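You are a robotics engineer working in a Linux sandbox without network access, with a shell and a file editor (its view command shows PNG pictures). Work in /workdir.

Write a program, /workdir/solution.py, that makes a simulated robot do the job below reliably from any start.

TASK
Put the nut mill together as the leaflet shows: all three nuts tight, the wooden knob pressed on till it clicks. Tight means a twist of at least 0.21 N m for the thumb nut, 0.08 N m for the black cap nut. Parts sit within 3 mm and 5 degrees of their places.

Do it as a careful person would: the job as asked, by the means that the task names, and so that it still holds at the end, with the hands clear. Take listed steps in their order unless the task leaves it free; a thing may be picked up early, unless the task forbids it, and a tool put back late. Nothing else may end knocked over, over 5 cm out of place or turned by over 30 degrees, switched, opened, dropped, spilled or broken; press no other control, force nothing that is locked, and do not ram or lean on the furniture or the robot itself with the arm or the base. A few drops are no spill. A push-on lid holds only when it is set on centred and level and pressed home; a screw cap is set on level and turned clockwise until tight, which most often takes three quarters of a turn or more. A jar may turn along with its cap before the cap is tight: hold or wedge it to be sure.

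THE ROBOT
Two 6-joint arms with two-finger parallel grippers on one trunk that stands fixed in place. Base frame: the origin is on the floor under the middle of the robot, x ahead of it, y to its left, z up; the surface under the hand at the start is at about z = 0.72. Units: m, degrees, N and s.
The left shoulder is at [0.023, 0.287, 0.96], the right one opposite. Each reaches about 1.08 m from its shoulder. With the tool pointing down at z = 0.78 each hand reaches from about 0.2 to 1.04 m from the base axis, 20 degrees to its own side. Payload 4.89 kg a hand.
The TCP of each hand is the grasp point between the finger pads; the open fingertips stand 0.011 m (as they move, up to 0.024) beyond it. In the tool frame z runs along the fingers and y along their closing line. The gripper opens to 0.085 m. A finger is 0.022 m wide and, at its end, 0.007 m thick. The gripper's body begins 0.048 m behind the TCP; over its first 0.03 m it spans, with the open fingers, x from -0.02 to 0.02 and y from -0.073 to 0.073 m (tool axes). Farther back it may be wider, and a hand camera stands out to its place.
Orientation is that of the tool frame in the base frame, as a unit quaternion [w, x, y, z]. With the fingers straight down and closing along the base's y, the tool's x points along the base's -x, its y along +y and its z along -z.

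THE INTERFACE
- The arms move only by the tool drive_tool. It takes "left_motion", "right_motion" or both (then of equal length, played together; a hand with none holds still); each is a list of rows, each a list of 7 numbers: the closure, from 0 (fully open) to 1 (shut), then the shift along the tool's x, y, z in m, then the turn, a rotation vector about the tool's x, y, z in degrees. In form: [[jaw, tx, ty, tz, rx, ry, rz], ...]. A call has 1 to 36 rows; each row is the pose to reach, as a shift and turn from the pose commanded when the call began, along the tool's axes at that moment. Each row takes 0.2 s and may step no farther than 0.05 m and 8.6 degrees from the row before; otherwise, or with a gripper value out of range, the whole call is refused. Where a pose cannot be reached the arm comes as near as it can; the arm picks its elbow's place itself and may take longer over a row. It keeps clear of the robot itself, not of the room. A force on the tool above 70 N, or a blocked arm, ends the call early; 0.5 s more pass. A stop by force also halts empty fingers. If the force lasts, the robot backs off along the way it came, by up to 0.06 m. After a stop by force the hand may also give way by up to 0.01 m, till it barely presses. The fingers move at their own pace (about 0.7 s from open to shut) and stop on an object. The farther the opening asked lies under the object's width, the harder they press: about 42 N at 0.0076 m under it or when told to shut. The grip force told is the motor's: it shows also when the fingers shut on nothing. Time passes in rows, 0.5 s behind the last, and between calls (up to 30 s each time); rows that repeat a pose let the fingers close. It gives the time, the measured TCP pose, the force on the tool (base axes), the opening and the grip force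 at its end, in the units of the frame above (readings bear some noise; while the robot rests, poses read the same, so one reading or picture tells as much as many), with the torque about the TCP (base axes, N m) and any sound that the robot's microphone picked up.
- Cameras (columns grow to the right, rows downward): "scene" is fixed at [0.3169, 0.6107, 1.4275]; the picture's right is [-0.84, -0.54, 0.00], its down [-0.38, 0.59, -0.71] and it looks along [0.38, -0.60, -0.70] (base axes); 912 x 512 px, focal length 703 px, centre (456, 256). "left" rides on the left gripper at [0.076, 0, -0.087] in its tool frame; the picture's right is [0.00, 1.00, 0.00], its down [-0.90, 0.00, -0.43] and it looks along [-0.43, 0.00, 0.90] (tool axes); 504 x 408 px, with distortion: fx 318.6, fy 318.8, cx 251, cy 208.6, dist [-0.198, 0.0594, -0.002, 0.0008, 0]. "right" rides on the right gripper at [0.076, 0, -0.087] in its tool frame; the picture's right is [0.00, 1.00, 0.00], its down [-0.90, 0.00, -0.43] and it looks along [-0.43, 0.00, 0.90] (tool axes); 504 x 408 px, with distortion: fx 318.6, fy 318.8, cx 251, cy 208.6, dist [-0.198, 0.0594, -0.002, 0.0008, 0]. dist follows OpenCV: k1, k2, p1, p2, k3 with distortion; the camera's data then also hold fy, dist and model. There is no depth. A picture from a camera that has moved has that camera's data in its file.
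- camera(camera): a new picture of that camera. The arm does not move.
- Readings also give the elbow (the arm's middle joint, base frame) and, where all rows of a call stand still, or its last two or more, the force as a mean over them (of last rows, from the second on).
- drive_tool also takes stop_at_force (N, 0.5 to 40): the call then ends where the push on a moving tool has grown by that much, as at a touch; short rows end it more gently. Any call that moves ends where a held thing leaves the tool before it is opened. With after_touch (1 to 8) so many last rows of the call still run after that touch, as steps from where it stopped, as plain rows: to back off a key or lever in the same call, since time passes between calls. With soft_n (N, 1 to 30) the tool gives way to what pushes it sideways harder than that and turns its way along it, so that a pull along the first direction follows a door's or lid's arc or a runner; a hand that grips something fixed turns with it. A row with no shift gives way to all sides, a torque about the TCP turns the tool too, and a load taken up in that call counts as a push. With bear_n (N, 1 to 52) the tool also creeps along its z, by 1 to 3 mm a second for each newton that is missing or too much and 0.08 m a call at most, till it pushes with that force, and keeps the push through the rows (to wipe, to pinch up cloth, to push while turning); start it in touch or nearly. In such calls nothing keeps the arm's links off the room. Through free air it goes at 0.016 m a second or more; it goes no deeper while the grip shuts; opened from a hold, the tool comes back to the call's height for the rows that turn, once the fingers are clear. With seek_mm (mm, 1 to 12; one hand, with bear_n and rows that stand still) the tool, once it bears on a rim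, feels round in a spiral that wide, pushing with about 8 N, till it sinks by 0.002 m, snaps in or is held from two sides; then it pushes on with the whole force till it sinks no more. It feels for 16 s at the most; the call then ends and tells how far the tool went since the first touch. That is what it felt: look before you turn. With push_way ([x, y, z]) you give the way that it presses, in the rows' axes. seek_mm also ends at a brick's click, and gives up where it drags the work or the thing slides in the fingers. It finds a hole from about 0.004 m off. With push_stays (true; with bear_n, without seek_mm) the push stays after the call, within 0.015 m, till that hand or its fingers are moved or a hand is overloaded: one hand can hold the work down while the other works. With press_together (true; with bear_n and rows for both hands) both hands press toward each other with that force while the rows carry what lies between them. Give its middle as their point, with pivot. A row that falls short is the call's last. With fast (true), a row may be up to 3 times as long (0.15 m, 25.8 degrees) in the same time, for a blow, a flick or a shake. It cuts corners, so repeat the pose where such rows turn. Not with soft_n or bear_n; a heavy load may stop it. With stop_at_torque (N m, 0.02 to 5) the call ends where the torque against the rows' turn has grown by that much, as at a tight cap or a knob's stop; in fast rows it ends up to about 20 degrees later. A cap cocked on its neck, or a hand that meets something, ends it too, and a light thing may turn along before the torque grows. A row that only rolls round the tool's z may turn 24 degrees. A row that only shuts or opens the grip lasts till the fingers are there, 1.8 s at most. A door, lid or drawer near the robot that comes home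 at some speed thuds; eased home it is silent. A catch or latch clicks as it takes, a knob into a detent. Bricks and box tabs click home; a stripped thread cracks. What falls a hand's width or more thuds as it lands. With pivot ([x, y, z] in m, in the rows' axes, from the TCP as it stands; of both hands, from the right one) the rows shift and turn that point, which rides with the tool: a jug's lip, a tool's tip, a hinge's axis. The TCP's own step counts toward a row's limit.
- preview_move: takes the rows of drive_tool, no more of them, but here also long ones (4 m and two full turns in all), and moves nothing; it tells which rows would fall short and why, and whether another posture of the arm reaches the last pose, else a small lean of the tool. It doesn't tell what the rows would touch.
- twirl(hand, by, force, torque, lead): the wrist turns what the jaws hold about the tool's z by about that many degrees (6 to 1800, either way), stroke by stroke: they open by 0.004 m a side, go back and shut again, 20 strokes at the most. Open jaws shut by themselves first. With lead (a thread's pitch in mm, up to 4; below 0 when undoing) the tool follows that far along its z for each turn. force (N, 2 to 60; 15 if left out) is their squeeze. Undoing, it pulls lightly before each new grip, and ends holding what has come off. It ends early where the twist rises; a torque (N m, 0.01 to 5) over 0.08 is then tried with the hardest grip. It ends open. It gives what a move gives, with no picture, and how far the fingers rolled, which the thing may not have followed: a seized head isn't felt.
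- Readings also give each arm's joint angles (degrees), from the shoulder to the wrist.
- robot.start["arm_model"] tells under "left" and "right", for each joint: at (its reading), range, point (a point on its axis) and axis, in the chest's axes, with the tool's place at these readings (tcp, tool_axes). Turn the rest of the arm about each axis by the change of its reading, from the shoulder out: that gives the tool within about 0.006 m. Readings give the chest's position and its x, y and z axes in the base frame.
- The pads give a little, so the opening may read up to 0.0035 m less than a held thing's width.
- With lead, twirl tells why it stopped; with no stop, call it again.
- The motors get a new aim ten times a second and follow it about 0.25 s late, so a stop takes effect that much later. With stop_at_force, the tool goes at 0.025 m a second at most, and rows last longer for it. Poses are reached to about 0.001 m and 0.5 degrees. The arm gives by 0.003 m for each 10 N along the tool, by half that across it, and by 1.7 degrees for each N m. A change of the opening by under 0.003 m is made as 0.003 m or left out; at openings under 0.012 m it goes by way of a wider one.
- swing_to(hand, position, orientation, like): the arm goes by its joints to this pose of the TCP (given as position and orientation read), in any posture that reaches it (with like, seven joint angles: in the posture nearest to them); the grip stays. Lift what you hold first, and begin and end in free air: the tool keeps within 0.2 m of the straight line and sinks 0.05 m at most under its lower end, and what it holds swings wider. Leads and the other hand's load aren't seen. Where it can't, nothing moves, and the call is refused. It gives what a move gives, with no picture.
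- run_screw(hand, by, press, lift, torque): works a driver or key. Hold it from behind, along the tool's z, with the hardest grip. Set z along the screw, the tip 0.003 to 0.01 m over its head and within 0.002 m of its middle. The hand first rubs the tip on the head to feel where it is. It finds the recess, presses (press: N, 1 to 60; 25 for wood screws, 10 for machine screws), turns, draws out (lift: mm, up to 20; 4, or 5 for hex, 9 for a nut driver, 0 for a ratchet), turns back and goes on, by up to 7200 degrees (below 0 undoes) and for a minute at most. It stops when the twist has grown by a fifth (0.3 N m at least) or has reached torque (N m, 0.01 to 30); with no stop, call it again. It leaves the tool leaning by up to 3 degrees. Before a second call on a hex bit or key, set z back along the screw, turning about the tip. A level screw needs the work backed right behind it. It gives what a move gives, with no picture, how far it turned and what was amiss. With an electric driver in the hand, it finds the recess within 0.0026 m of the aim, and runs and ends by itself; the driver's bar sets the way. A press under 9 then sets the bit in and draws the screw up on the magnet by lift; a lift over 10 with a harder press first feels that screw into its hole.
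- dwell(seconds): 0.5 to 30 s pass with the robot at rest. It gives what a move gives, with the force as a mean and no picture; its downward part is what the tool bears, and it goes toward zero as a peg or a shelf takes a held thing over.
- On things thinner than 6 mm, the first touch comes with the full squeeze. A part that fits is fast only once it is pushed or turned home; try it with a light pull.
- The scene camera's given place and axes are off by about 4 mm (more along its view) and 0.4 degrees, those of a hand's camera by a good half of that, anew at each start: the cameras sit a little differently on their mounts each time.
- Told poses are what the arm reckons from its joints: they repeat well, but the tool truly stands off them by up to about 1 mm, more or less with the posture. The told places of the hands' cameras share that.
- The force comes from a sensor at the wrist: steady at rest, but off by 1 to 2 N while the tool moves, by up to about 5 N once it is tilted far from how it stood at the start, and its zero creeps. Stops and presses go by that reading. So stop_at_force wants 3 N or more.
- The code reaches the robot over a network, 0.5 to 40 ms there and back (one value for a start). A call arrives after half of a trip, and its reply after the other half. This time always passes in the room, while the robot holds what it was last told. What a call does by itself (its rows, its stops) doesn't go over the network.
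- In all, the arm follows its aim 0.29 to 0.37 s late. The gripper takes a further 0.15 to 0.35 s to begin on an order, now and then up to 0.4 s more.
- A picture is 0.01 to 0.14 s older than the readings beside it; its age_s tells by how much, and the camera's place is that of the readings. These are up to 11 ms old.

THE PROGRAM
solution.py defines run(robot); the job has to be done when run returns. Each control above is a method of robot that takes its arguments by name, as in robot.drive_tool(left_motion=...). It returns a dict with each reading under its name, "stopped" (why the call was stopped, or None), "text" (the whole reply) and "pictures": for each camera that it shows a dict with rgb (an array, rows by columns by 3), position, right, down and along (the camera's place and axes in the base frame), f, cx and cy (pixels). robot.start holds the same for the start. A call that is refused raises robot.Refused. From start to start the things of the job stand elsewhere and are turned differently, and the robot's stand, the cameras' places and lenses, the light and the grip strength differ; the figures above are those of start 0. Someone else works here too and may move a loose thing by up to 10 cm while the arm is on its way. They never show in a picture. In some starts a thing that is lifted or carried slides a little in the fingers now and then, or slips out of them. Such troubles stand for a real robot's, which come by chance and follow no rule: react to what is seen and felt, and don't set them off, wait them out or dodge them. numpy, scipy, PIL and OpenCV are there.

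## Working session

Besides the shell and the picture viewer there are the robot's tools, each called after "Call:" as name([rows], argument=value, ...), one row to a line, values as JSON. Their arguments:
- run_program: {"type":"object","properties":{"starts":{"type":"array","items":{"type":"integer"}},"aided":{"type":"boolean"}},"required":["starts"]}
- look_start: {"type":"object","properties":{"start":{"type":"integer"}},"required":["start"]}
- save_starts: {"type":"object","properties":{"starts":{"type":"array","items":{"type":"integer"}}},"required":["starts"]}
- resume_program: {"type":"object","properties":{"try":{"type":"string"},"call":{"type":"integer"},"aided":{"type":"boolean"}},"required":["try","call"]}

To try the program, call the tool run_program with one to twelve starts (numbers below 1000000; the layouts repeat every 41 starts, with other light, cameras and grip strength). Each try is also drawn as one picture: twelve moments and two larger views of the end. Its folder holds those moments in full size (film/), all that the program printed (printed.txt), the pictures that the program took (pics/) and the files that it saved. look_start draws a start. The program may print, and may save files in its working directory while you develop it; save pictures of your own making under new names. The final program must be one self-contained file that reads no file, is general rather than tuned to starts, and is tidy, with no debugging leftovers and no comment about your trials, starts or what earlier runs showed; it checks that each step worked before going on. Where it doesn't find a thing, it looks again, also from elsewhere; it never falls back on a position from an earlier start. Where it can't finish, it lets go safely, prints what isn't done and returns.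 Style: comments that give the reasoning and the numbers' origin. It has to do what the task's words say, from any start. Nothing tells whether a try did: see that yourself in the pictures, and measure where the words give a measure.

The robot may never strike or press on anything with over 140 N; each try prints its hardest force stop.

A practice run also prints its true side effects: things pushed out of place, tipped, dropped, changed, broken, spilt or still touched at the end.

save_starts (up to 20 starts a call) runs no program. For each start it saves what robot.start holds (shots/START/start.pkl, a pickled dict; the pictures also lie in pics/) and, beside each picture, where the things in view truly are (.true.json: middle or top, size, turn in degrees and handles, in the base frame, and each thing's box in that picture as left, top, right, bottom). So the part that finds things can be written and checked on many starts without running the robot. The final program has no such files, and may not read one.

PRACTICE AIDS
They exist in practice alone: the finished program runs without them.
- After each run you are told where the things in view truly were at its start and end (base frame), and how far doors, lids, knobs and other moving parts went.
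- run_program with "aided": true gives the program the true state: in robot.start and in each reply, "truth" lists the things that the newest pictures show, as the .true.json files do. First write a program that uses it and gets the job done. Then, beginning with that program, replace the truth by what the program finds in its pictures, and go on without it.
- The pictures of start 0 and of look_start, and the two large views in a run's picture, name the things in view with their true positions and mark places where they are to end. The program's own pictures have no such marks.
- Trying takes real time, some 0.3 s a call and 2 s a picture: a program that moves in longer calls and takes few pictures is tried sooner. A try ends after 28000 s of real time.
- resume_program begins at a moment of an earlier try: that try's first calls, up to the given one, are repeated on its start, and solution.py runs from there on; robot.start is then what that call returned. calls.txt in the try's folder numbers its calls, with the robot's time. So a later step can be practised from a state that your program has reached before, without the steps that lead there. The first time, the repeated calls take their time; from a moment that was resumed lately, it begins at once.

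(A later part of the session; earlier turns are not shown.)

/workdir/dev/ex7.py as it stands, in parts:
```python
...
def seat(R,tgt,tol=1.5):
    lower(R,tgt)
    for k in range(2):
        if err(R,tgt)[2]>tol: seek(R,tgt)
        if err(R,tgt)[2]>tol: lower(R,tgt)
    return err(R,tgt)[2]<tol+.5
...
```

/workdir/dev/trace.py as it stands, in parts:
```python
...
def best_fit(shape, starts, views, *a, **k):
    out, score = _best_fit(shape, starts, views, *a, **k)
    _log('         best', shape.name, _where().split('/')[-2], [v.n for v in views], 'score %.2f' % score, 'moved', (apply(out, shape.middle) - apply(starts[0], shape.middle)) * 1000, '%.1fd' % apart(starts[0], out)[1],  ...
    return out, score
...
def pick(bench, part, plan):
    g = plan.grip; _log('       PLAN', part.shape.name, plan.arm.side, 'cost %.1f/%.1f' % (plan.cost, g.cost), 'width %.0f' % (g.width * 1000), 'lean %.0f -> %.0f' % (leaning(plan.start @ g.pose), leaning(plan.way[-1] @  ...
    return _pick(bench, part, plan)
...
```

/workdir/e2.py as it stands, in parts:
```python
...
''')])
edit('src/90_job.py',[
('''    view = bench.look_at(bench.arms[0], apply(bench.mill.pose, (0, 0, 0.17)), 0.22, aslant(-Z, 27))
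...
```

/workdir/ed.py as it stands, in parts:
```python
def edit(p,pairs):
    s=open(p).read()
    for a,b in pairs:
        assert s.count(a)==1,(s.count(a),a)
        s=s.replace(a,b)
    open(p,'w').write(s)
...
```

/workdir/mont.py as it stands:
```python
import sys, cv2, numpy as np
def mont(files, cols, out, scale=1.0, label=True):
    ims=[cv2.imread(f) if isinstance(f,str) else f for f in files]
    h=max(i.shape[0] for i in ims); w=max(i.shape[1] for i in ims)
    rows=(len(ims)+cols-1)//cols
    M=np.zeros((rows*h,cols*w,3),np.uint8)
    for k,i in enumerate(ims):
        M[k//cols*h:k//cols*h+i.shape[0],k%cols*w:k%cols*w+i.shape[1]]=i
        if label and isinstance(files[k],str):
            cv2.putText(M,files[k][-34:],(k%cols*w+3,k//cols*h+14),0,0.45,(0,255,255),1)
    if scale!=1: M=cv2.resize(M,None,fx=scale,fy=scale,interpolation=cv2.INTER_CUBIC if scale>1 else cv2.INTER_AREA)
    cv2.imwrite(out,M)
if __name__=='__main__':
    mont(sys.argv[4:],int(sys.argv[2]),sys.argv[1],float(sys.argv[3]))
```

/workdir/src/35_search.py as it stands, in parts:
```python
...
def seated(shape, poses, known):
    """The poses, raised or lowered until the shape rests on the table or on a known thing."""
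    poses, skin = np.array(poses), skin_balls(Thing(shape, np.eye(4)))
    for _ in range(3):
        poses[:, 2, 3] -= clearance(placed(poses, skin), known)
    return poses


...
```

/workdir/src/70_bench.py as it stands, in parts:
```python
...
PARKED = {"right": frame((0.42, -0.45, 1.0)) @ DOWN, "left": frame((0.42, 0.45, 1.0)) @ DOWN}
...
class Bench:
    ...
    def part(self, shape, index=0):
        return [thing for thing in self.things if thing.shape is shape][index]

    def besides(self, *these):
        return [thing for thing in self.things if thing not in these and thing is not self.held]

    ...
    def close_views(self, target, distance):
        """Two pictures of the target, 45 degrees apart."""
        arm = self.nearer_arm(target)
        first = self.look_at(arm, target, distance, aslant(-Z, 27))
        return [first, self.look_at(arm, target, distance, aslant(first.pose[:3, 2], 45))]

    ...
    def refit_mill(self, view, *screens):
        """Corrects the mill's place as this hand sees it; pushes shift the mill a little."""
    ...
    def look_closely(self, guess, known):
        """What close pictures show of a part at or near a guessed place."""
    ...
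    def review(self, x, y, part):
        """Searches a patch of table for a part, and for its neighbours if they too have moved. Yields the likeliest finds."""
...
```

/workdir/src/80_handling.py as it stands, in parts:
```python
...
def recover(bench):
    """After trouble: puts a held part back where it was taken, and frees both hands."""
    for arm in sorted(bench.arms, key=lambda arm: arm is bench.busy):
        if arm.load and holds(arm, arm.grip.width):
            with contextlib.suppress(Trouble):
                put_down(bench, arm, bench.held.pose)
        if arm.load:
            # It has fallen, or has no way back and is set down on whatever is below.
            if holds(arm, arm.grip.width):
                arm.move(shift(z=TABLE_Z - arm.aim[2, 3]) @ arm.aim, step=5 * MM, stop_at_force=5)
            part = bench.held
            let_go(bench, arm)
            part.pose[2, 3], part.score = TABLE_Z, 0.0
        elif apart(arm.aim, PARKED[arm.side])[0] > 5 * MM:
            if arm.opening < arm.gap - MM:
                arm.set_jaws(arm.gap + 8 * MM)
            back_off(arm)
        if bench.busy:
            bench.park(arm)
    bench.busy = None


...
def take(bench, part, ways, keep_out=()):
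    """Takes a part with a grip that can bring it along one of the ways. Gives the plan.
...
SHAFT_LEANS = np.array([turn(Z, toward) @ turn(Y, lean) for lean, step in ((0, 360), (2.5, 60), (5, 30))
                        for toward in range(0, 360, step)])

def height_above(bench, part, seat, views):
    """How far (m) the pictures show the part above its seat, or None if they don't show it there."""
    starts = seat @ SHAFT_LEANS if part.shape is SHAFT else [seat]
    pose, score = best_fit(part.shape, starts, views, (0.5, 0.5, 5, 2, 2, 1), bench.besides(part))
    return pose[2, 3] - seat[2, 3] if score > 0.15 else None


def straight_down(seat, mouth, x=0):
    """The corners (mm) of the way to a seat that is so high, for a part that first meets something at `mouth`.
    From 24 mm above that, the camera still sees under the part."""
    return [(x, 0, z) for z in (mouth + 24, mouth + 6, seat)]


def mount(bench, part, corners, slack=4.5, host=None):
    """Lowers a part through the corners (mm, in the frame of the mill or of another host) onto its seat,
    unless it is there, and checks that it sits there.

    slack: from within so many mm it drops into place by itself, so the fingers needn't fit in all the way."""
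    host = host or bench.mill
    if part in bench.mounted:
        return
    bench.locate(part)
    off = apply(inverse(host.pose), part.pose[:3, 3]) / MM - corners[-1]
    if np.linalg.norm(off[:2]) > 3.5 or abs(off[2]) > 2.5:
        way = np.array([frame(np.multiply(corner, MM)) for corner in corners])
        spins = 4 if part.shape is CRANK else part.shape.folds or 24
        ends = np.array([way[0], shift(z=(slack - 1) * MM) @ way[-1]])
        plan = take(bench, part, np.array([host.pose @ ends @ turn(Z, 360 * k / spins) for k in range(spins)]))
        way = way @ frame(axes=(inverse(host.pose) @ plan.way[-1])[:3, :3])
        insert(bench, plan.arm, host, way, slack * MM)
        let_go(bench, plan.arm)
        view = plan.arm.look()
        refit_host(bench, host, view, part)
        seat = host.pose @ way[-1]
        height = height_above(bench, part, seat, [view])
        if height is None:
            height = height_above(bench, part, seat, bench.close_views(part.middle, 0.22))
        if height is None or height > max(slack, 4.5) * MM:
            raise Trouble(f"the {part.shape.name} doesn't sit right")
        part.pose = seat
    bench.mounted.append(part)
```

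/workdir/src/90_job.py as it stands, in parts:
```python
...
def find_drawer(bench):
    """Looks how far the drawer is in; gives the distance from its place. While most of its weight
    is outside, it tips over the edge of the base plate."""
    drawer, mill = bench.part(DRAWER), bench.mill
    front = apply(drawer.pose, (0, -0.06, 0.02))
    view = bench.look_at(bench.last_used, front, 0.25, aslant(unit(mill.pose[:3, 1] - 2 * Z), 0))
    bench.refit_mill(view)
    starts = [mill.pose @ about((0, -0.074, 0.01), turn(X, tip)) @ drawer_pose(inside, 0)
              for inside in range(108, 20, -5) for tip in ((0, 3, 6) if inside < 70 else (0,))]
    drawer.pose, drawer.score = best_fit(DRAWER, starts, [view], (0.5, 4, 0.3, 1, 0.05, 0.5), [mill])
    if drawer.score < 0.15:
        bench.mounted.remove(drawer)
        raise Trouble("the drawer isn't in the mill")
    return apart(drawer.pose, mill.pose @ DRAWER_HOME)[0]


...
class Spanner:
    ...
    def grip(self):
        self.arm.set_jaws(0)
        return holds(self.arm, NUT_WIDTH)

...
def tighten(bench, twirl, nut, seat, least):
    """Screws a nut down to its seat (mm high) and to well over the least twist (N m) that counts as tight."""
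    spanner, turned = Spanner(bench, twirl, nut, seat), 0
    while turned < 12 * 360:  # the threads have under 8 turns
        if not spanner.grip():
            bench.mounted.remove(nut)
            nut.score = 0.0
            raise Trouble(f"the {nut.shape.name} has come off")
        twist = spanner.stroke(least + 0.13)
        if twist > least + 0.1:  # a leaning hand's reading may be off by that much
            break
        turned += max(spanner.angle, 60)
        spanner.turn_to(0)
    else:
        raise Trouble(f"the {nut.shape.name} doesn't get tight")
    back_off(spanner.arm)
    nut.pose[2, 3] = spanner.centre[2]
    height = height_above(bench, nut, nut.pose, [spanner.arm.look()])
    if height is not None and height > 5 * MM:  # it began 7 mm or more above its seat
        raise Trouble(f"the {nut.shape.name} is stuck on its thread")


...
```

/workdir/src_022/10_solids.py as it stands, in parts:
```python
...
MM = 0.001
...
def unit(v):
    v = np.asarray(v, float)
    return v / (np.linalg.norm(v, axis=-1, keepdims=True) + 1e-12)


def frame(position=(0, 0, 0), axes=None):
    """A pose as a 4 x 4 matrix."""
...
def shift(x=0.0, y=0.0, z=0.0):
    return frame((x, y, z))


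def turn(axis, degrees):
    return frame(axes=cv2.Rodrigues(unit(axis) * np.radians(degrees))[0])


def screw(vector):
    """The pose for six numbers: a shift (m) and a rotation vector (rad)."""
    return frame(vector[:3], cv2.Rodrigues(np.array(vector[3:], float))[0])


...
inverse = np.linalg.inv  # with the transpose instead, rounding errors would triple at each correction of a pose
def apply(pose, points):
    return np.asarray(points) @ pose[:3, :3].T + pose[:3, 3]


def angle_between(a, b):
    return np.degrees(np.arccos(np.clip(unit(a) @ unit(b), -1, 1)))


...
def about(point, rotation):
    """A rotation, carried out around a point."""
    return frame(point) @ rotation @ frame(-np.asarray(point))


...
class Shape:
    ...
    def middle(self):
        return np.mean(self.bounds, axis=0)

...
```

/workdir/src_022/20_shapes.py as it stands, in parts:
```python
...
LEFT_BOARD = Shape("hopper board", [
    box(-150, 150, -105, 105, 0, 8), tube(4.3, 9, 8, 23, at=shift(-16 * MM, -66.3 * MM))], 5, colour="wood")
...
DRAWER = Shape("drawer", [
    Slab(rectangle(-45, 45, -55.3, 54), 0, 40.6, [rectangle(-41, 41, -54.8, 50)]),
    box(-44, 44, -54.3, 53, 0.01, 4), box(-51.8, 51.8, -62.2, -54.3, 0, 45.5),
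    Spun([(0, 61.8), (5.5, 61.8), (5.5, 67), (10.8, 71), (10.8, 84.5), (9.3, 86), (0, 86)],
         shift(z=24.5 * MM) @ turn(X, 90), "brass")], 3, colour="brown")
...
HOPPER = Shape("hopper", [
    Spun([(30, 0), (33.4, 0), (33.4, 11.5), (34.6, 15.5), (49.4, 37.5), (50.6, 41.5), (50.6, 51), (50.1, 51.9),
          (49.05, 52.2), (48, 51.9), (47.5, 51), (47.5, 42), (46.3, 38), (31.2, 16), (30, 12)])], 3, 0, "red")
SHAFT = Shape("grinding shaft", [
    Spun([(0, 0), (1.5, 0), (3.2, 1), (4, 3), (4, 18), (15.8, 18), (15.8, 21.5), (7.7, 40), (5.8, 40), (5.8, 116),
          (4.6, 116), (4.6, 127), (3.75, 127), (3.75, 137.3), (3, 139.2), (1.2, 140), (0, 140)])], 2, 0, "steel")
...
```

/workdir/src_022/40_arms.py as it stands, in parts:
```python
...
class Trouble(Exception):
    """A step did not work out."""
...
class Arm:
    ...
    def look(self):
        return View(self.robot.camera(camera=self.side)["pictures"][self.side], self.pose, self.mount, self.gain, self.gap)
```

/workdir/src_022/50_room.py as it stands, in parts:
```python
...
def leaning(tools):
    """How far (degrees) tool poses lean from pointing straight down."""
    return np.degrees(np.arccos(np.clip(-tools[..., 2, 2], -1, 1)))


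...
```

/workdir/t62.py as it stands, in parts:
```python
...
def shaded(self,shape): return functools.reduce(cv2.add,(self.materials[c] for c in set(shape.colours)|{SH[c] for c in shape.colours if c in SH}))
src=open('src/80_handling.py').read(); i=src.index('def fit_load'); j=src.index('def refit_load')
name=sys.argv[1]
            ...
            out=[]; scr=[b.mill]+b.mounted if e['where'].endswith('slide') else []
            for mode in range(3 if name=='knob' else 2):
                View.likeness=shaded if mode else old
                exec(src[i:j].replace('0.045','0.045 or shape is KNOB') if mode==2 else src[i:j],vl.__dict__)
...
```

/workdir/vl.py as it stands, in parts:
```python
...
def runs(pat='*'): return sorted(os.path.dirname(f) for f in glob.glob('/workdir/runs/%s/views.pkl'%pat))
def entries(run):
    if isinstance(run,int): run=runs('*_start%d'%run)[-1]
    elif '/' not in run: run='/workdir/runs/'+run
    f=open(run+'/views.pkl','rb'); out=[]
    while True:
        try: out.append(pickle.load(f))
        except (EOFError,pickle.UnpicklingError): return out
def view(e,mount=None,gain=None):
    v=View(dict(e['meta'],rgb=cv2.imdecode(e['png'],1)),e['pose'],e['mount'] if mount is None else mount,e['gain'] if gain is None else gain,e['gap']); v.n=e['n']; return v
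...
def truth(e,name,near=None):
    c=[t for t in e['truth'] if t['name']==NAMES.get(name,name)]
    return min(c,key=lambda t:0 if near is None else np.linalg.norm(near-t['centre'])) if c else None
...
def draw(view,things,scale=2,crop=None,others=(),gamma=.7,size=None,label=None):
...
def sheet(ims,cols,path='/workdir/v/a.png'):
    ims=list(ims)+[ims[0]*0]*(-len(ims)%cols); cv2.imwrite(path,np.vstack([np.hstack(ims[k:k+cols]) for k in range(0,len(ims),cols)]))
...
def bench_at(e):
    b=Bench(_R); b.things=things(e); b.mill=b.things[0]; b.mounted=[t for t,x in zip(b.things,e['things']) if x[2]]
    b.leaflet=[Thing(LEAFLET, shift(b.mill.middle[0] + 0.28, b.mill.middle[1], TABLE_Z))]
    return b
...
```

```bash
cd /workdir; sed -i "s/View.likeness=shaded if mode else old/View.likeness=old/; s/range(3 if name=='knob' else 2)/(0,2)/" t62.py; python t62.py knob; cat mock.py | head -70; cat t59.py
```

```text
 120 118 nsert 1 0.20 err 0.2 tilt  2 | 1 0.21 err 0.2 tilt  2 true 3
  82 107 nsert 1 0.20 err 1.7 tilt  0 | 1 0.20 err 1.6 tilt  0 true 2
  88 127 nsert 1 0.34 err 0.3 tilt  2 | 1 0.35 err 0.3 tilt  1 true 2
  89 145 nsert 1 0.33 err 1.1 tilt  1 | 1 0.36 err 1.1 tilt  1 true 2
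  89 146 slide 1 0.35 err 1.3 tilt  1 | 1 0.34 err 1.3 tilt  1 true 4
  92 110 nsert 1 0.54 err 0.6 tilt  1 | 1 0.54 err 0.6 tilt  1 true 1
  96 106 nsert 1 0.31 err 1.2 tilt  1 | 1 0.30 err 1.2 tilt  1 true 1
 124 180 nsert 1 0.26 err 0.6 tilt  1 | 1 0.27 err 0.6 tilt  1 true 2
 125 153 nsert 1 0.23 err 0.7 tilt  1 | 1 0.24 err 0.6 tilt  1 true 1
 127 130 nsert 1 0.24 err 0.4 tilt  1 | 1 0.25 err 0.4 tilt  2 true 2
 127 131 slide 0 0.10 err 0.1 tilt  1 | 1 0.21 err 4.2 tilt  0 true 2
 128 171 nsert 1 0.49 err 0.6 tilt  2 | 1 0.50 err 0.5 tilt  2 true 3
 134 147 nsert 1 0.27 err 0.3 tilt  1 | 1 0.29 err 0.5 tilt  2 true 2
 141 151 nsert 1 0.39 err 1.1 tilt  3 | 1 0.39 err 1.1 tilt  3 true 2
 146 135 nsert 0 0.06 err 0.5 tilt  2 | 0 0.06 err 0.5 tilt  2 true 4
 146 136 slide 0 0.06 err 1.2 tilt  2 | 0 0.06 err 1.2 tilt  2 true 36
 154 142 nsert 1 0.30 err 0.3 tilt  1 | 1 0.30 err 0.3 tilt  1 true 1
 160 138 nsert 1 0.30 err 0.2 tilt  2 | 1 0.30 err 0.2 tilt  3 true 2
 163 129 nsert 1 0.44 err 0.5 tilt  1 | 1 0.45 err 0.5 tilt  1 true 1
"""Kinematic stand-in for the robot: catches Python bugs and planning failures. Vision is stubbed."""
import glob,pickle,sys,time,traceback,resource
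exec(''.join(open(f).read() for f in sorted(glob.glob('/workdir/src/[0-9]*.py'))))
np.set_printoptions(precision=3,suppress=True,linewidth=160)
SH=dict(mill=MILL,lboard=LEFT_BOARD,rboard=RIGHT_BOARD,drawer=DRAWER,ring=RING,hopper=HOPPER,shaft=SHAFT,bridge=BRIDGE,nut=NUT,bush=BUSH,collar=COLLAR,crank=CRANK,cap=CAP,knob=KNOB)
VERBOSE=False
class Refused(Exception): pass
class Robot:
    Refused=Refused
    def __init__(s,start):
        F=pickle.load(open('/workdir/v/found%d.pkl'%start,'rb')); s.W={}
        for h in F.values():
            for k,p in h.items():
                if k.rstrip('2') in SH: s.W[k]=Thing(SH[k.rstrip('2')],p.copy(),.5)
        s.mill=s.W['mill']; s.t=0; s.calls=0; s.pics=0
        s.pose={'left':frame((.65,.12,1.005))@DOWN,'right':frame((.65,-.38,1.02))@DOWN}; s.gap={'left':FULL_GAP,'right':FULL_GAP}
        s.hold={'left':None,'right':None}; s.M={'left':0,'right':0}; s.spin={}; s.heard=None; s.clicked=False
        s.start=s.reply(None)
    def reply(s,stopped):
        r={'stopped':stopped,'t':s.t}
        for h in s.pose:
            r[h+'_position']=s.pose[h][:3,3].copy(); r[h+'_orientation']=np.roll(Rotation.from_matrix(s.pose[h][:3,:3]).as_quat(),1)
            r[h+'_finger_gap']=s.gap[h]; r[h+'_contact_force']=[0,0,0]; r[h+'_moment']=[0,0,s.M[h]]
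        if s.heard: r['heard']=s.heard; s.heard=None
        return r
    def camera(s,camera):
        s.pics+=1; s.t+=.1; c=s.pose[camera]@NOMINAL_MOUNT
        return {'pictures':{camera:dict(rgb=np.zeros((408,504,3),np.uint8),right=c[:3,0],down=c[:3,1],along=c[:3,2],f=318.,cx=251,cy=208)}}
    def local(s,th): return inverse(s.mill.pose)@th.pose
    def jaws(s,h,want):
        if want>s.gap[h]:
            s.gap[h]=want
            if s.hold[h]:
                n=s.hold[h][0]; s.hold[h]=None; s.M[h]=0; th=s.W[n]; p=s.local(th)[:3,3]/MM
                if VERBOSE: print('   let go',n,p,'axis',th.axis)
                if n=='drawer' and abs(p[0])<2: th.pose=s.mill.pose@shift(0,p[1]*MM,.01)
                for m,z in dict(ring=80,hopper=91.5,shaft=61,bridge=146,bush=146.5,collar=164,crank=176).items():
                    if n==m and np.hypot(*p[:2])<2:
                        if th.axis[2]<0: th.pose=th.pose@about(th.shape.middle,turn(Y,180))
                        th.pose[2,3]=s.mill.pose[2,3]+z*MM
                if n=='knob' and p[2]>150: th.pose[2,3]=s.mill.pose[2,3]+.194
            return
        if s.hold[h]: return
        best=None
        for n,th in s.W.items():
            P=apply(inverse(s.pose[h])@th.pose,th.shape.skin); tip=fingertip(s.gap[h])
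            P=P[(abs(P[:,0])<.011)&(P[:,2]<fingertip(s.gap[h])+.3*MM)&(P[:,2]>tip-.038)&(abs(P[:,1])<s.gap[h]/2)]
            if len(P) and (not best or np.ptp(P[:,1])>best[0]): best=np.ptp(P[:,1]),n
        if best and best[1]=='shaft' and s.local(s.W['shaft'])[2,3]>.05: s.gap[h]=.0086; return
        if best and best[0]>want:
            s.gap[h]=best[0]; s.hold[h]=best[1],inverse(s.pose[h])@s.W[best[1]].pose
            if VERBOSE: print('   holds',best[1],'%.1f'%(best[0]*1000),h,'lean %.0f'%leaning(s.pose[h]))
        else: s.gap[h]=want
    def drive_tool(s,left_motion=None,right_motion=None,**o):
        h='left' if left_motion else 'right'; rows=np.array(left_motion or right_motion); s.calls+=1
        assert 1<=len(rows)<=36 and 0<=rows[:,0].min() and rows[:,0].max()<=1,rows
        base=prev=s.pose[h]; stopped=None; s.t+=.6
        poses=[base@screw(np.r_[r[1:4],np.radians(r[4:])]) for r in rows]
        for a,b in zip([base]+poses,poses):
            d=unscrew(inverse(a)@b); ang=np.degrees(np.linalg.norm(d[3:])); roll=np.degrees(np.linalg.norm(d[3:5]))<.3 and np.linalg.norm(d[:3])<.002
            if np.linalg.norm(d[:3])>.05 or ang>(24 if roll else 8.6): print('ROW TOO LONG',d[:3],np.degrees(d[3:]),where())
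        room=posture(h,np.array(poses))[0].min()
        if room<0: print('  OUT OF REACH %.1f'%room,where())
        g0=s.gap[h]; s.jaws(h,(1-rows[0,0])*FULL_GAP)
        if len(rows)==1 and abs(g0-s.gap[h])>MM: s.t+=.8
        worst=(1,None)
        for p in poses:
            s.t+=max(.2,apart(s.pose[h],p)[0]/.025 if 'stop_at_force' in o else 0)
            if s.hold[h]:
                n,rel=s.hold[h]; th=s.W[n]; q=s.local(th)[:3,3]/MM; thread={'nut':(154,161),'nut2':(154,161),'cap':(188,196)}.get(n)
from vl import *
np.set_printoptions(precision=3)
T=pickle.load(open('v/b63.pkl','rb')); b=bench_at(dict(things=T)); part=b.part(BUSH)
for a in b.arms: a.aim=PARKED[a.side]
c=time.process_time(); G=grips(BUSH); print(len(G),'%.1fs'%(time.process_time()-c)); lean=lambda g:round(angle_between(g.pose[:3,2],-Z))
for label,pose in (('start',part.pose.copy()),('start on table',shift(z=TABLE_Z+.0172-part.pose[2,3])@part.pose),('board',frame((.87,-.266,.744))@turn(Y,180))):
    part.pose=pose; things=b.obstacles(part); src=station_at(BUSH,pose,things); print('---',label); c=time.process_time(); n=0
    for p in resting_places(b,part,[]):
        if abs(p[2,2])<.5:
            st=station_at(BUSH,p,things); pl=next(plans(b.arms,G,src,st),None)
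            if pl: 
                w=why(b,part,pl); n+=1
                if n<5: print(p[:3,3],p[:3,2],pl.arm.side,'%.1f/%.1f'%(pl.cost,pl.grip.cost),lean(pl.grip),w,bool(first_workable(b,part,G,src,st)))
    print(n,'%.1fs'%(time.process_time()-c))
```

```bash
cd /workdir; sed -n 71,140p mock.py; cat t56.py; grep -n "def about" -A4 src/10_solids.py
```

```text
                turned=-np.degrees(unscrew(p@inverse(s.pose[h]))[5])
                if thread and abs(q[1])<3 and abs(q[0])<66 and q[2]>150 and q[2]<thread[1]+2.6 and (abs(turned)>.5 or n in s.spin):
                    if n=='cap' and s.spin.get(n,0)>2300 and apart(s.pose[{'left':'right','right':'left'}[h]],s.mill.pose)[0]>.3:
                        for m in('crank',)+(('knob',) if s.local(s.W['knob'])[2,3]>.15 else ()): s.W[m].pose=about(th.pose[:3,3],turn(Z,-turned))@s.W[m].pose
                    else:
                        s.spin[n]=s.spin.get(n,0)+turned; full=(thread[1]-thread[0])/1.25*360
                        th.pose[2,3]=s.mill.pose[2,3]+max(thread[0],thread[1]-s.spin[n]/360*1.25)*MM; s.M[h]=max(0,s.spin[n]-full)*.0125
                        if s.M[h]>o.get('stop_at_torque',9): stopped='torque'
                else: th.pose=p@rel
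            s.pose[h]=p
            d=s.W['drawer']; q=apply(inverse(d.pose),apply(p,(0,0,fingertip(0))))
            if s.gap[h]<MM and abs(q[0])<.01 and -.1<q[1]<0 and 0<q[2]<.05:
                y=s.local(d)[1,3]+q[1]+.1
                if y>-.0055: y=-.0055; stopped='force'
                d.pose=s.mill.pose@shift(0,y,.01)
            for n,th in s.W.items():
                if not s.hold[h] or n!=s.hold[h][0]:
                    c=clearance(arm_balls(h,p,s.gap[h],stride=2),[th],.005,-np.inf); worst=min(worst,(float(c),n))
            if stopped: break
        if o.get('bear_n',0)>=30 and not s.clicked: s.clicked=True; s.heard='snap'; s.W['knob'].pose[2,3]=s.mill.pose[2,3]+.188
        if worst[0]<0 and VERBOSE: print('   touches %s %.1f'%(worst[1],worst[0]*1000),where())
        return s.reply(stopped)
def where(): return '/'.join(f.name for f in traceback.extract_stack()[3:-2] if f.name not in('drive','move','<lambda>','persist','run'))
def true_near(shape,pose,far=.012):
    c=[t for t in R.W.values() if t.shape is shape]; t=min(c,key=lambda t:np.linalg.norm(t.middle-apply(pose,shape.middle)))
    return t if np.linalg.norm(t.middle-apply(pose,shape.middle))<far else None
def fit(shape,pose,views,slack,others=(),widths=FINE,at=None):
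    t=true_near(shape,pose)
    if not t: return pose,0.05
    for v in views:
        if len(outline_in(v,t,[o for o in others if o.shape is not shape])[0])<25: print('  few edge points',shape.name,len(outline_in(v,t,others)[0]),where())
    if shape in(MILL,CRANK,DRAWER): return t.pose.copy(),.5
    return frame(t.middle-apply(pose,shape.middle))@pose,.5
def settle(shape,poses,views,known):
    t=true_near(shape,poses[0]); return Thing(shape,t.pose.copy(),.5) if t else Thing(shape,poses[0],.05)
class Search:
    def __init__(s,views,low,high,known): s.low,s.high,s.known=low,high,list(known)
    def find(s,shape,hints=(),places=5):
        for t in R.W.values():
            if t.shape is shape and np.all(t.middle[:2]>s.low) and np.all(t.middle[:2]<s.high) and not any(k.shape is shape and np.linalg.norm(k.middle-t.middle)<.02 for k in s.known): return Thing(shape,t.pose.copy(),.5)
        return Thing(shape,np.eye(4))
calibrate=face=face_mill=balance=lambda *a:None
face_ring=lambda pose,*a:(pose,.3)
nudged=lambda shape,poses,views:poses[8:]
colour_match=lambda *a:1.
_persist=persist
def persist(bench,name,step,tries=2):
    t,c=R.t,time.process_time(); ok=_persist(bench,name,step,tries)
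    if VERBOSE: print('== %s sim %.0f cpu %.1f'%(name,R.t-t,time.process_time()-c))
    elif time.process_time()-c>12: print('  slow %s cpu %.0f'%(name,time.process_time()-c))
    return ok
_aside=set_aside
def set_aside(bench,part,*a,**k):
    t=time.process_time(); r=_aside(bench,part,*a,**k); print('  set aside',part.shape.name,r,'%.1fs'%(time.process_time()-t)); return r
if __name__=='__main__':
    A=sys.argv[1:]; VERBOSE='v' in A; A=[a for a in A if a!='v']
    ALL=sorted(int(f[16:-4]) for f in glob.glob('/workdir/v/found*.pkl'))
    for start in ALL[int(A[0][1])::2] if A[0][0]=='h' else map(int,A):
        print('#### start',start); R=Robot(start); c=time.process_time()
        try: run(R)
        except Exception: traceback.print_exc(file=sys.stdout)
from t55 import *
E=entries(85); ks=[k for k,e in enumerate(E) if 'review' in e['where'] and k>112][:6]; print(ks)
b=bench_at(E[ks[0]]); vs=[view(E[k]) for k in ks]; b.overview=lambda *a:vs; crank=b.part(CRANK)
c=time.process_time()
for th in b.review(*crank.middle[:2],crank): print('%.2f'%th.score,th.middle*1000,th.axis,terr(CRANK,th,[E[k] for k in ks]),'%.1fs'%(time.process_time()-c)); first=th if 'first' not in dir() else first
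sheet([draw(v,[first],scale=2,crop=150) for v in vs],3)
crank.pose=first.pose
spot, near = apply(crank.pose, (CRANK.middle[0], 0, 5 * MM)) + 5 * MM * Z, unit(crank.axis * (1, 1, 0))
options = np.array([[frame(spot + far * near) @ poke for far in (0.028, -0.003)] for poke in POKES])
print('spot',spot*1000,len(list(easiest(b,b.arms,options,(0,),b.obstacles(crank)))))
E=entries(65)
for k in (83,89):
    b=bench_at(E[k]); g=np.ones(3); balance(g,[view(e,None,g) for e in E[3:9]]); vs=[view(x,None,g) for x in E[k:k+2]]; b.close_views=lambda *a:vs; p=b.part(BUSH)
    p.pose=about(p.middle,turn(X,180))@p.pose
    th=b.look_closely(p,b.besides(p)); print('%.2f'%th.score,terr(BUSH,th,E[k:k+2]))
69:def about(point, rotation):
70-    """A rotation, carried out around a point."""
71-    return frame(point) @ rotation @ frame(-np.asarray(point))
72-
73-
```

```bash
cd /workdir; cat > t64.py <<'EOF'
from vl import *
np.set_printoptions(precision=1)
# drawer finds on logged views
for r in runs('02[12]*'):
    E=entries(r)
    for e in [e for e in E if e['where']=='fit_drawer/look_at'][:2]:
        b=bench_at(e); v=view(e); b.look_at=lambda *a:v; d=b.part(DRAWER); c=time.time()
        try: off=find_drawer(b)
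        except Trouble as t: print(t); continue
        t=truth(e,'drawer'); print(os.path.basename(r)[9:],e['n'],'off %.1f score %.2f'%(off*1000,d.score),'err',(d.middle-t['centre'])*1000,'tilt %.0f/%s'%(angle_between(d.axis,Z),t.get('tilt')),'%.1fs'%(time.time()-c),flush=True)
    for e in [e for e in E if e['where']=='mount' and np.linalg.norm(apply(inverse(e['things'][0][1]),[p for n,p,m in e['things'] if n=='grinding shaft'][0][:3,3])-(0,0,.061))<.01 and not [m for n,p,m in e['things'] if n=='grinding shaft'][0]][:1]:
        b=bench_at(e); v=view(e); b.refit_mill(v,b.part(SHAFT)); s=b.part(SHAFT); seat=b.mill.pose@shift(z=.061)
        print('      shaft',['%.2f'%best_fit(SHAFT,st,[v],(0.5, 0.5, 5, 2, 2, 1), b.besides(s))[1] for st in ([seat],seat@SHAFT_LEANS)],'%.1f'%(1000*(height_above(b,s,seat,[v]) or -1)))
EOF
cat > t65.py <<'EOF'
from vl import *
np.set_printoptions(precision=3)
E=entries(144); b=bench_at(E[53]); part=b.part(HOPPER); c=time.process_time()
vs=[view(e) for e in E[53:59]]; b.overview=lambda *a:vs; T=truth(E[59],'hopper'); print(T)
g=next(b.review(*part.middle[:2],part)); print('%.2f'%g.score,g.middle,g.axis,'%.1fs'%(time.process_time()-c))
b.close_views=lambda *a:[view(e) for e in E[59:61]]; f=b.look_closely(g,b.besides(part)); print('%.2f'%f.score,f.middle,f.axis)
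sheet([draw(v,[f],scale=1) for v in b.close_views()],2)
for a in b.arms: a.aim=PARKED[a.side]
part.pose=f.pose
def pick(bench,part,plan): print('   pick',plan.arm.side,'%.1f/%.1f'%(plan.cost,plan.grip.cost),'w %.0f'%(plan.grip.width*1000),'lean %.0f -> %.0f'%(leaning(plan.start@plan.grip.pose),leaning(plan.way[-1]@plan.grip.pose)),'to',plan.way[-1][:3,3],plan.way[-1][:3,2]); bench.cur=part
def put_down(bench,arm,pose):
    p=bench.cur; a=angle_between(pose[:3,2],Z)
    if p.shape is HOPPER and 70<a<100: pose=seated(HOPPER,[about(apply(pose,HOPPER.middle),screw(np.r_[0,0,0,unit(np.cross(pose[:3,2],Z))*np.radians(a-67.5)]))@pose],bench.besides(p))[0]
    p.pose=pose
import vl; vl.pick=pick; vl.put_down=put_down; b.locate=lambda p:None
way=np.array([frame(np.multiply(c,MM)) for c in straight_down(91.5,104)]); ends=np.array([way[0],shift(z=.0035)@way[-1]])
ways=np.array([b.mill.pose@ends@turn(Z,15*k) for k in range(24)])
board=b.part(LEFT_BOARD)
cases=[('as fallen',f.pose)]+[('lying %d'%y,seated(HOPPER,[frame(f.middle)@turn(Z,y)@turn(Y,67.5)@frame(-HOPPER.middle)],b.besides(part))[0]) for y in (0,90,180,270)]
cases+=[('head',seated(HOPPER,[frame(p)@turn(Y,180)@frame(-HOPPER.middle)],b.besides(part))[0]) for p in (f.middle,board.middle+(0,0.03,.04))]
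keep=[t.pose for t in b.things]
for label,pose in cases:
    for t,p in zip(b.things,keep): t.pose=p
    part.pose=pose; print(label); c=time.process_time()
    try: take(b,part,ways)
    except Trouble as t: print('  ',t)
    print('   %.0fs'%(time.process_time()-c),flush=True)
EOF
python t64.py > v/o1.txt 2>&1 & python t65.py > v/o2.txt 2>&1; wait; cat v/o1.txt | paste - - | cut -c1-170; cat v/o2.txt
```

```text
104 26 off 1.3 score 0.46 err [ 1.1  1.9 -2.5] tilt 1/0 4.4s	      shaft ['0.30', '0.31'] -1.7
      shaft ['0.26', '0.34'] -1.1	120 26 off 1.3 score 0.38 err [ 0.2  0.6 -1.7] tilt 1/0 4.4s
      shaft ['0.28', '0.28'] 1.4	121 22 off 1.4 score 0.37 err [ 0.8 -1.4 -2.3] tilt 1/0 4.1s
      shaft ['0.21', '0.21'] 0.1	82 22 off 1.6 score 0.39 err [ 2.3 -0.3 -2.4] tilt 1/0 3.8s
      shaft ['0.19', '0.19'] -0.9	85 27 off 1.4 score 0.45 err [ 1.2 -0.1 -3. ] tilt 1/0 3.5s
      shaft ['0.28', '0.28'] -1.2	88 31 off 0.9 score 0.38 err [-0.4  1.  -2.2] tilt 0/0 2.7s
      shaft ['0.27', '0.27'] -1.3	89 31 off 1.4 score 0.45 err [-0.   1.7 -2.1] tilt 1/0 2.4s
      shaft ['0.22', '0.23'] 0.2	92 22 off 1.1 score 0.43 err [ 0.9 -0.2 -2. ] tilt 1/0 3.8s
      shaft ['0.25', '0.27'] -0.1	96 22 off 1.4 score 0.47 err [ 1.8 -0.2 -1.6] tilt 1/0 4.4s
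      shaft ['0.21', '0.41'] 3.9	124 22 off 1.3 score 0.32 err [ 2.8  1.8 -3.1] tilt 1/0 3.5s
      shaft ['0.11', '0.27'] -0.1	125 22 off 0.9 score 0.45 err [ 1.7  0.1 -2.9] tilt 1/0 2.8s
      shaft ['0.27', '0.30'] -1.5	127 22 off 1.9 score 0.42 err [ 2.2  0.1 -2.4] tilt 1/0 3.3s
      shaft ['0.25', '0.25'] 1.4	128 22 off 1.6 score 0.41 err [ 2.  -0.3 -2.3] tilt 1/0 3.1s
      shaft ['0.18', '0.33'] -0.0	134 52 off 1.1 score 0.37 err [-0.7  2.3 -2.5] tilt 1/0 3.1s
      shaft ['0.28', '0.28'] 1.4	141 37 off 54.1 score 0.48 err [-0.   0.7 -1.5] tilt 6/6 3.9s
141 39 off 52.7 score 0.50 err [ 0.  -0.3 -1.1] tilt 6/6 3.5s	      shaft ['0.24', '0.24'] -0.1
144 41 off 1.3 score 0.45 err [-0.6  1.3 -2.8] tilt 1/0 2.8s	      shaft ['0.36', '0.36'] -0.5
145 36 off 1.1 score 0.43 err [ 0.1  1.1 -2.1] tilt 1/0 3.5s	      shaft ['0.28', '0.29'] 0.7
146 22 off 1.5 score 0.39 err [ 1.4 -0.2 -2.7] tilt 1/0 3.5s	      shaft ['0.34', '0.34'] -0.9
154 45 off 1.3 score 0.39 err [ 0.1  1.1 -2.5] tilt 1/0 3.6s	      shaft ['0.25', '0.25'] -0.9
160 26 off 1.1 score 0.36 err [-0.5  1.9 -2.7] tilt 1/0 2.4s	      shaft ['0.22', '0.22'] -0.2
163 22 off 1.4 score 0.40 err [-0.3 -1.5 -2.8] tilt 1/0 2.0s	      shaft ['0.21', '0.21'] 0.0
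{'name': 'red hopper', 'centre': [0.827, 0.332, 0.761], 'size': [0.102, 0.102, 0.052], 'yaw': 132.0, 'tilt': 66, 'foot_top_z': [0.693, 0.829]}
0.44 [0.825 0.332 0.761] [-0.14   0.9    0.412] 8.3s
0.48 [0.826 0.333 0.762] [-0.144  0.906  0.397]
as fallen
   pick left 2.4/1.3 w 4 lean 54 -> 15 to [ 0.782 -0.134  0.815] [ 0.003 -0.001  1.   ]
   4s
lying 0
   pick left 7.0/6.6 w 67 lean 23 -> 22 to [0.783 0.082 0.758] [0.438 0.817 0.375]
   pick left 2.2/1.3 w 4 lean 53 -> 15 to [ 0.782 -0.134  0.815] [ 0.003 -0.001  1.   ]
   5s
lying 90
   pick left 2.6/1.3 w 4 lean 55 -> 15 to [ 0.782 -0.134  0.815] [ 0.003 -0.001  1.   ]
   1s
lying 180
   pick right 2.3/1.3 w 4 lean 53 -> 15 to [ 0.782 -0.134  0.815] [ 0.003 -0.001  1.   ]
   2s
lying 270
   pick left 2.3/1.3 w 4 lean 53 -> 15 to [ 0.782 -0.134  0.815] [ 0.003 -0.001  1.   ]
   1s
head
   pick left 8.2/6.6 w 67 lean 60 -> 37 to [0.772 0.089 0.771] [0.843 0.524 0.123]
   pick left 2.5/1.8 w 4 lean 22 -> 45 to [ 0.782 -0.134  0.815] [ 0.003 -0.001  1.   ]
   6s
head
   pick right 8.5/6.6 w 67 lean 60 -> 54 to [0.783 0.082 0.758] [0.438 0.817 0.375]
   pick left 2.2/1.3 w 4 lean 53 -> 15 to [ 0.782 -0.134  0.815] [ 0.003 -0.001  1.   ]
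   9s
```

```bash
cd /workdir; cat > e1.py <<'EOF'
from ed import *
edit('src/80_handling.py', [
('''        seat = host.pose @ way[-1]
        height = height_above(bench, part, seat, [view])
        if height is None:
            height = height_above(bench, part, seat, bench.close_views(part.middle, 0.22))
        if height is None or height > max(slack, 4.5) * MM:
            raise Trouble(f"the {part.shape.name} doesn't sit right")
''', '''        seat, most = host.pose @ way[-1], max(slack, 4.5) * MM
        if not (sits(bench, part, seat, most, [view]) or sits(bench, part, seat, most, bench.close_views(part.middle, 0.22))):
            raise Trouble(f"the {part.shape.name} doesn't sit right")
'''),
('''def height_above(bench, part, seat, views):
    """How far (m) the pictures show the part above its seat, or None if they don't show it there."""''',
'''def sits(bench, part, seat, most, views):
    """Whether the pictures show the part on its seat, or at most so far above it."""'''),
('''    return pose[2, 3] - seat[2, 3] if score > 0.15 else None''', '''    return score > 0.15 and pose[2, 3] - seat[2, 3] < most'''),
])
edit('src/90_job.py', [
('''    height = height_above(bench, nut, nut.pose, [spanner.arm.look()])
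    if height is not None and height > 5 * MM:  # it began 7 mm or more above its seat
''', '''    most = 4 * MM  # it began 7 mm or more above its seat
    if not (sits(bench, nut, nut.pose, most, [spanner.arm.look()]) or sits(bench, nut, nut.pose, most, bench.close_views(nut.middle, 0.22))):
'''),
('''for tip in ((0, 3, 6) if inside < 70 else (0,))]''', '''for tip in ((0, 2, 4, 6) if inside < 70 else (0,))]'''),
('(0.5, 4, 0.3, 1, 0.05, 0.5), [mill])', '(0.5, 4, 0.05, 0.1, 0.05, 0.5), [mill])'),
])
EOF
python e1.py; grep -h "height_above" runs/02[12]*/trace.txt | awk '{n=$2; if ($3!="height_above") n=n $3; for(i=1;i<=NF;i++) if($i=="score") s=$(i+1); a[n]=a[n]" "s} END{for(n in a) print n, a[n]}' | while read n r; do echo $n $(echo $r | tr ' ' '\n' | sort -n | head -8); done; sed -i 's/^    for e in \[e for e in E if e\[.where.\]==.mount. and/    for e in [e for e in E if 0 and/' t64.py; python t64.py | cut -d' ' -f1-6 | paste - - - -
```

```text
grindingring 0.45 0.49 0.49 0.51 0.51 0.51 0.52 0.52
hopper 0.37 0.39 0.39 0.42 0.43 0.43 0.43 0.43
bush 0.28 0.32 0.35 0.47 0.52 0.58 0.58 0.59
grindingshaft 0.11 0.18 0.19 0.21 0.21 0.21 0.22 0.22
capnut 0.21 0.27 0.29 0.29 0.31 0.32 0.32 0.32
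knob 0.05 0.21 0.27 0.28 0.31 0.36 0.39 0.41
crank 0.08 0.37 0.39 0.39 0.41 0.49 0.50 0.51
thumbnut 0.43 0.45 0.46 0.46 0.46 0.46 0.47 0.48
bridge 0.41 0.52 0.52 0.52 0.52 0.55 0.56 0.57
collar 0.50 0.51 0.54 0.57 0.57 0.57 0.58 0.59
104 26 off 0.3 score 0.47	120 26 off 0.8 score 0.38	121 22 off 0.9 score 0.36	82 22 off 1.0 score 0.37
85 27 off 0.9 score 0.42	88 31 off 0.7 score 0.39	89 31 off 0.6 score 0.41	92 22 off 0.8 score 0.42
96 22 off 1.0 score 0.45	124 22 off 0.8 score 0.30	125 22 off 0.7 score 0.44	127 22 off 1.1 score 0.37
128 22 off 1.0 score 0.38	134 52 off 0.4 score 0.41	141 37 off 54.2 score 0.47	141 39 off 52.8 score 0.48
144 41 off 0.7 score 0.49	145 36 off 0.6 score 0.41	146 22 off 0.9 score 0.37	154 45 off 1.1 score 0.37
160 26 off 0.4 score 0.35	163 22 off 0.4 score 0.38		
```

```bash
cd /workdir && wc -l src/*.py && cat build.sh
```

```text
(28 Dec 19:00) 90_job.py updated; batch 021 = aided 82,85,88,89,92,96,104,111,120,121
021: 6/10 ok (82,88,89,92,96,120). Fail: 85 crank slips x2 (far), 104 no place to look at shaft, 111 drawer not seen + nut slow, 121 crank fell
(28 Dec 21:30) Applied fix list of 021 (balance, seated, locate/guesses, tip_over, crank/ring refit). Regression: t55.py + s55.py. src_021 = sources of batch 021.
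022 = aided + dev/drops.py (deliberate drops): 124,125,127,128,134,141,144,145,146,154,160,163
   357 src/10_solids.py
    84 src/20_shapes.py
   262 src/30_vision.py
   268 src/35_search.py
   137 src/40_arms.py
   129 src/50_room.py
   164 src/60_grips.py
   257 src/70_bench.py
   377 src/80_handling.py
   397 src/90_job.py
  2432 total
#!/bin/bash
cd /workdir; cat src/[0-9]*.py "$@" > solution.py; python -m py_compile solution.py
```

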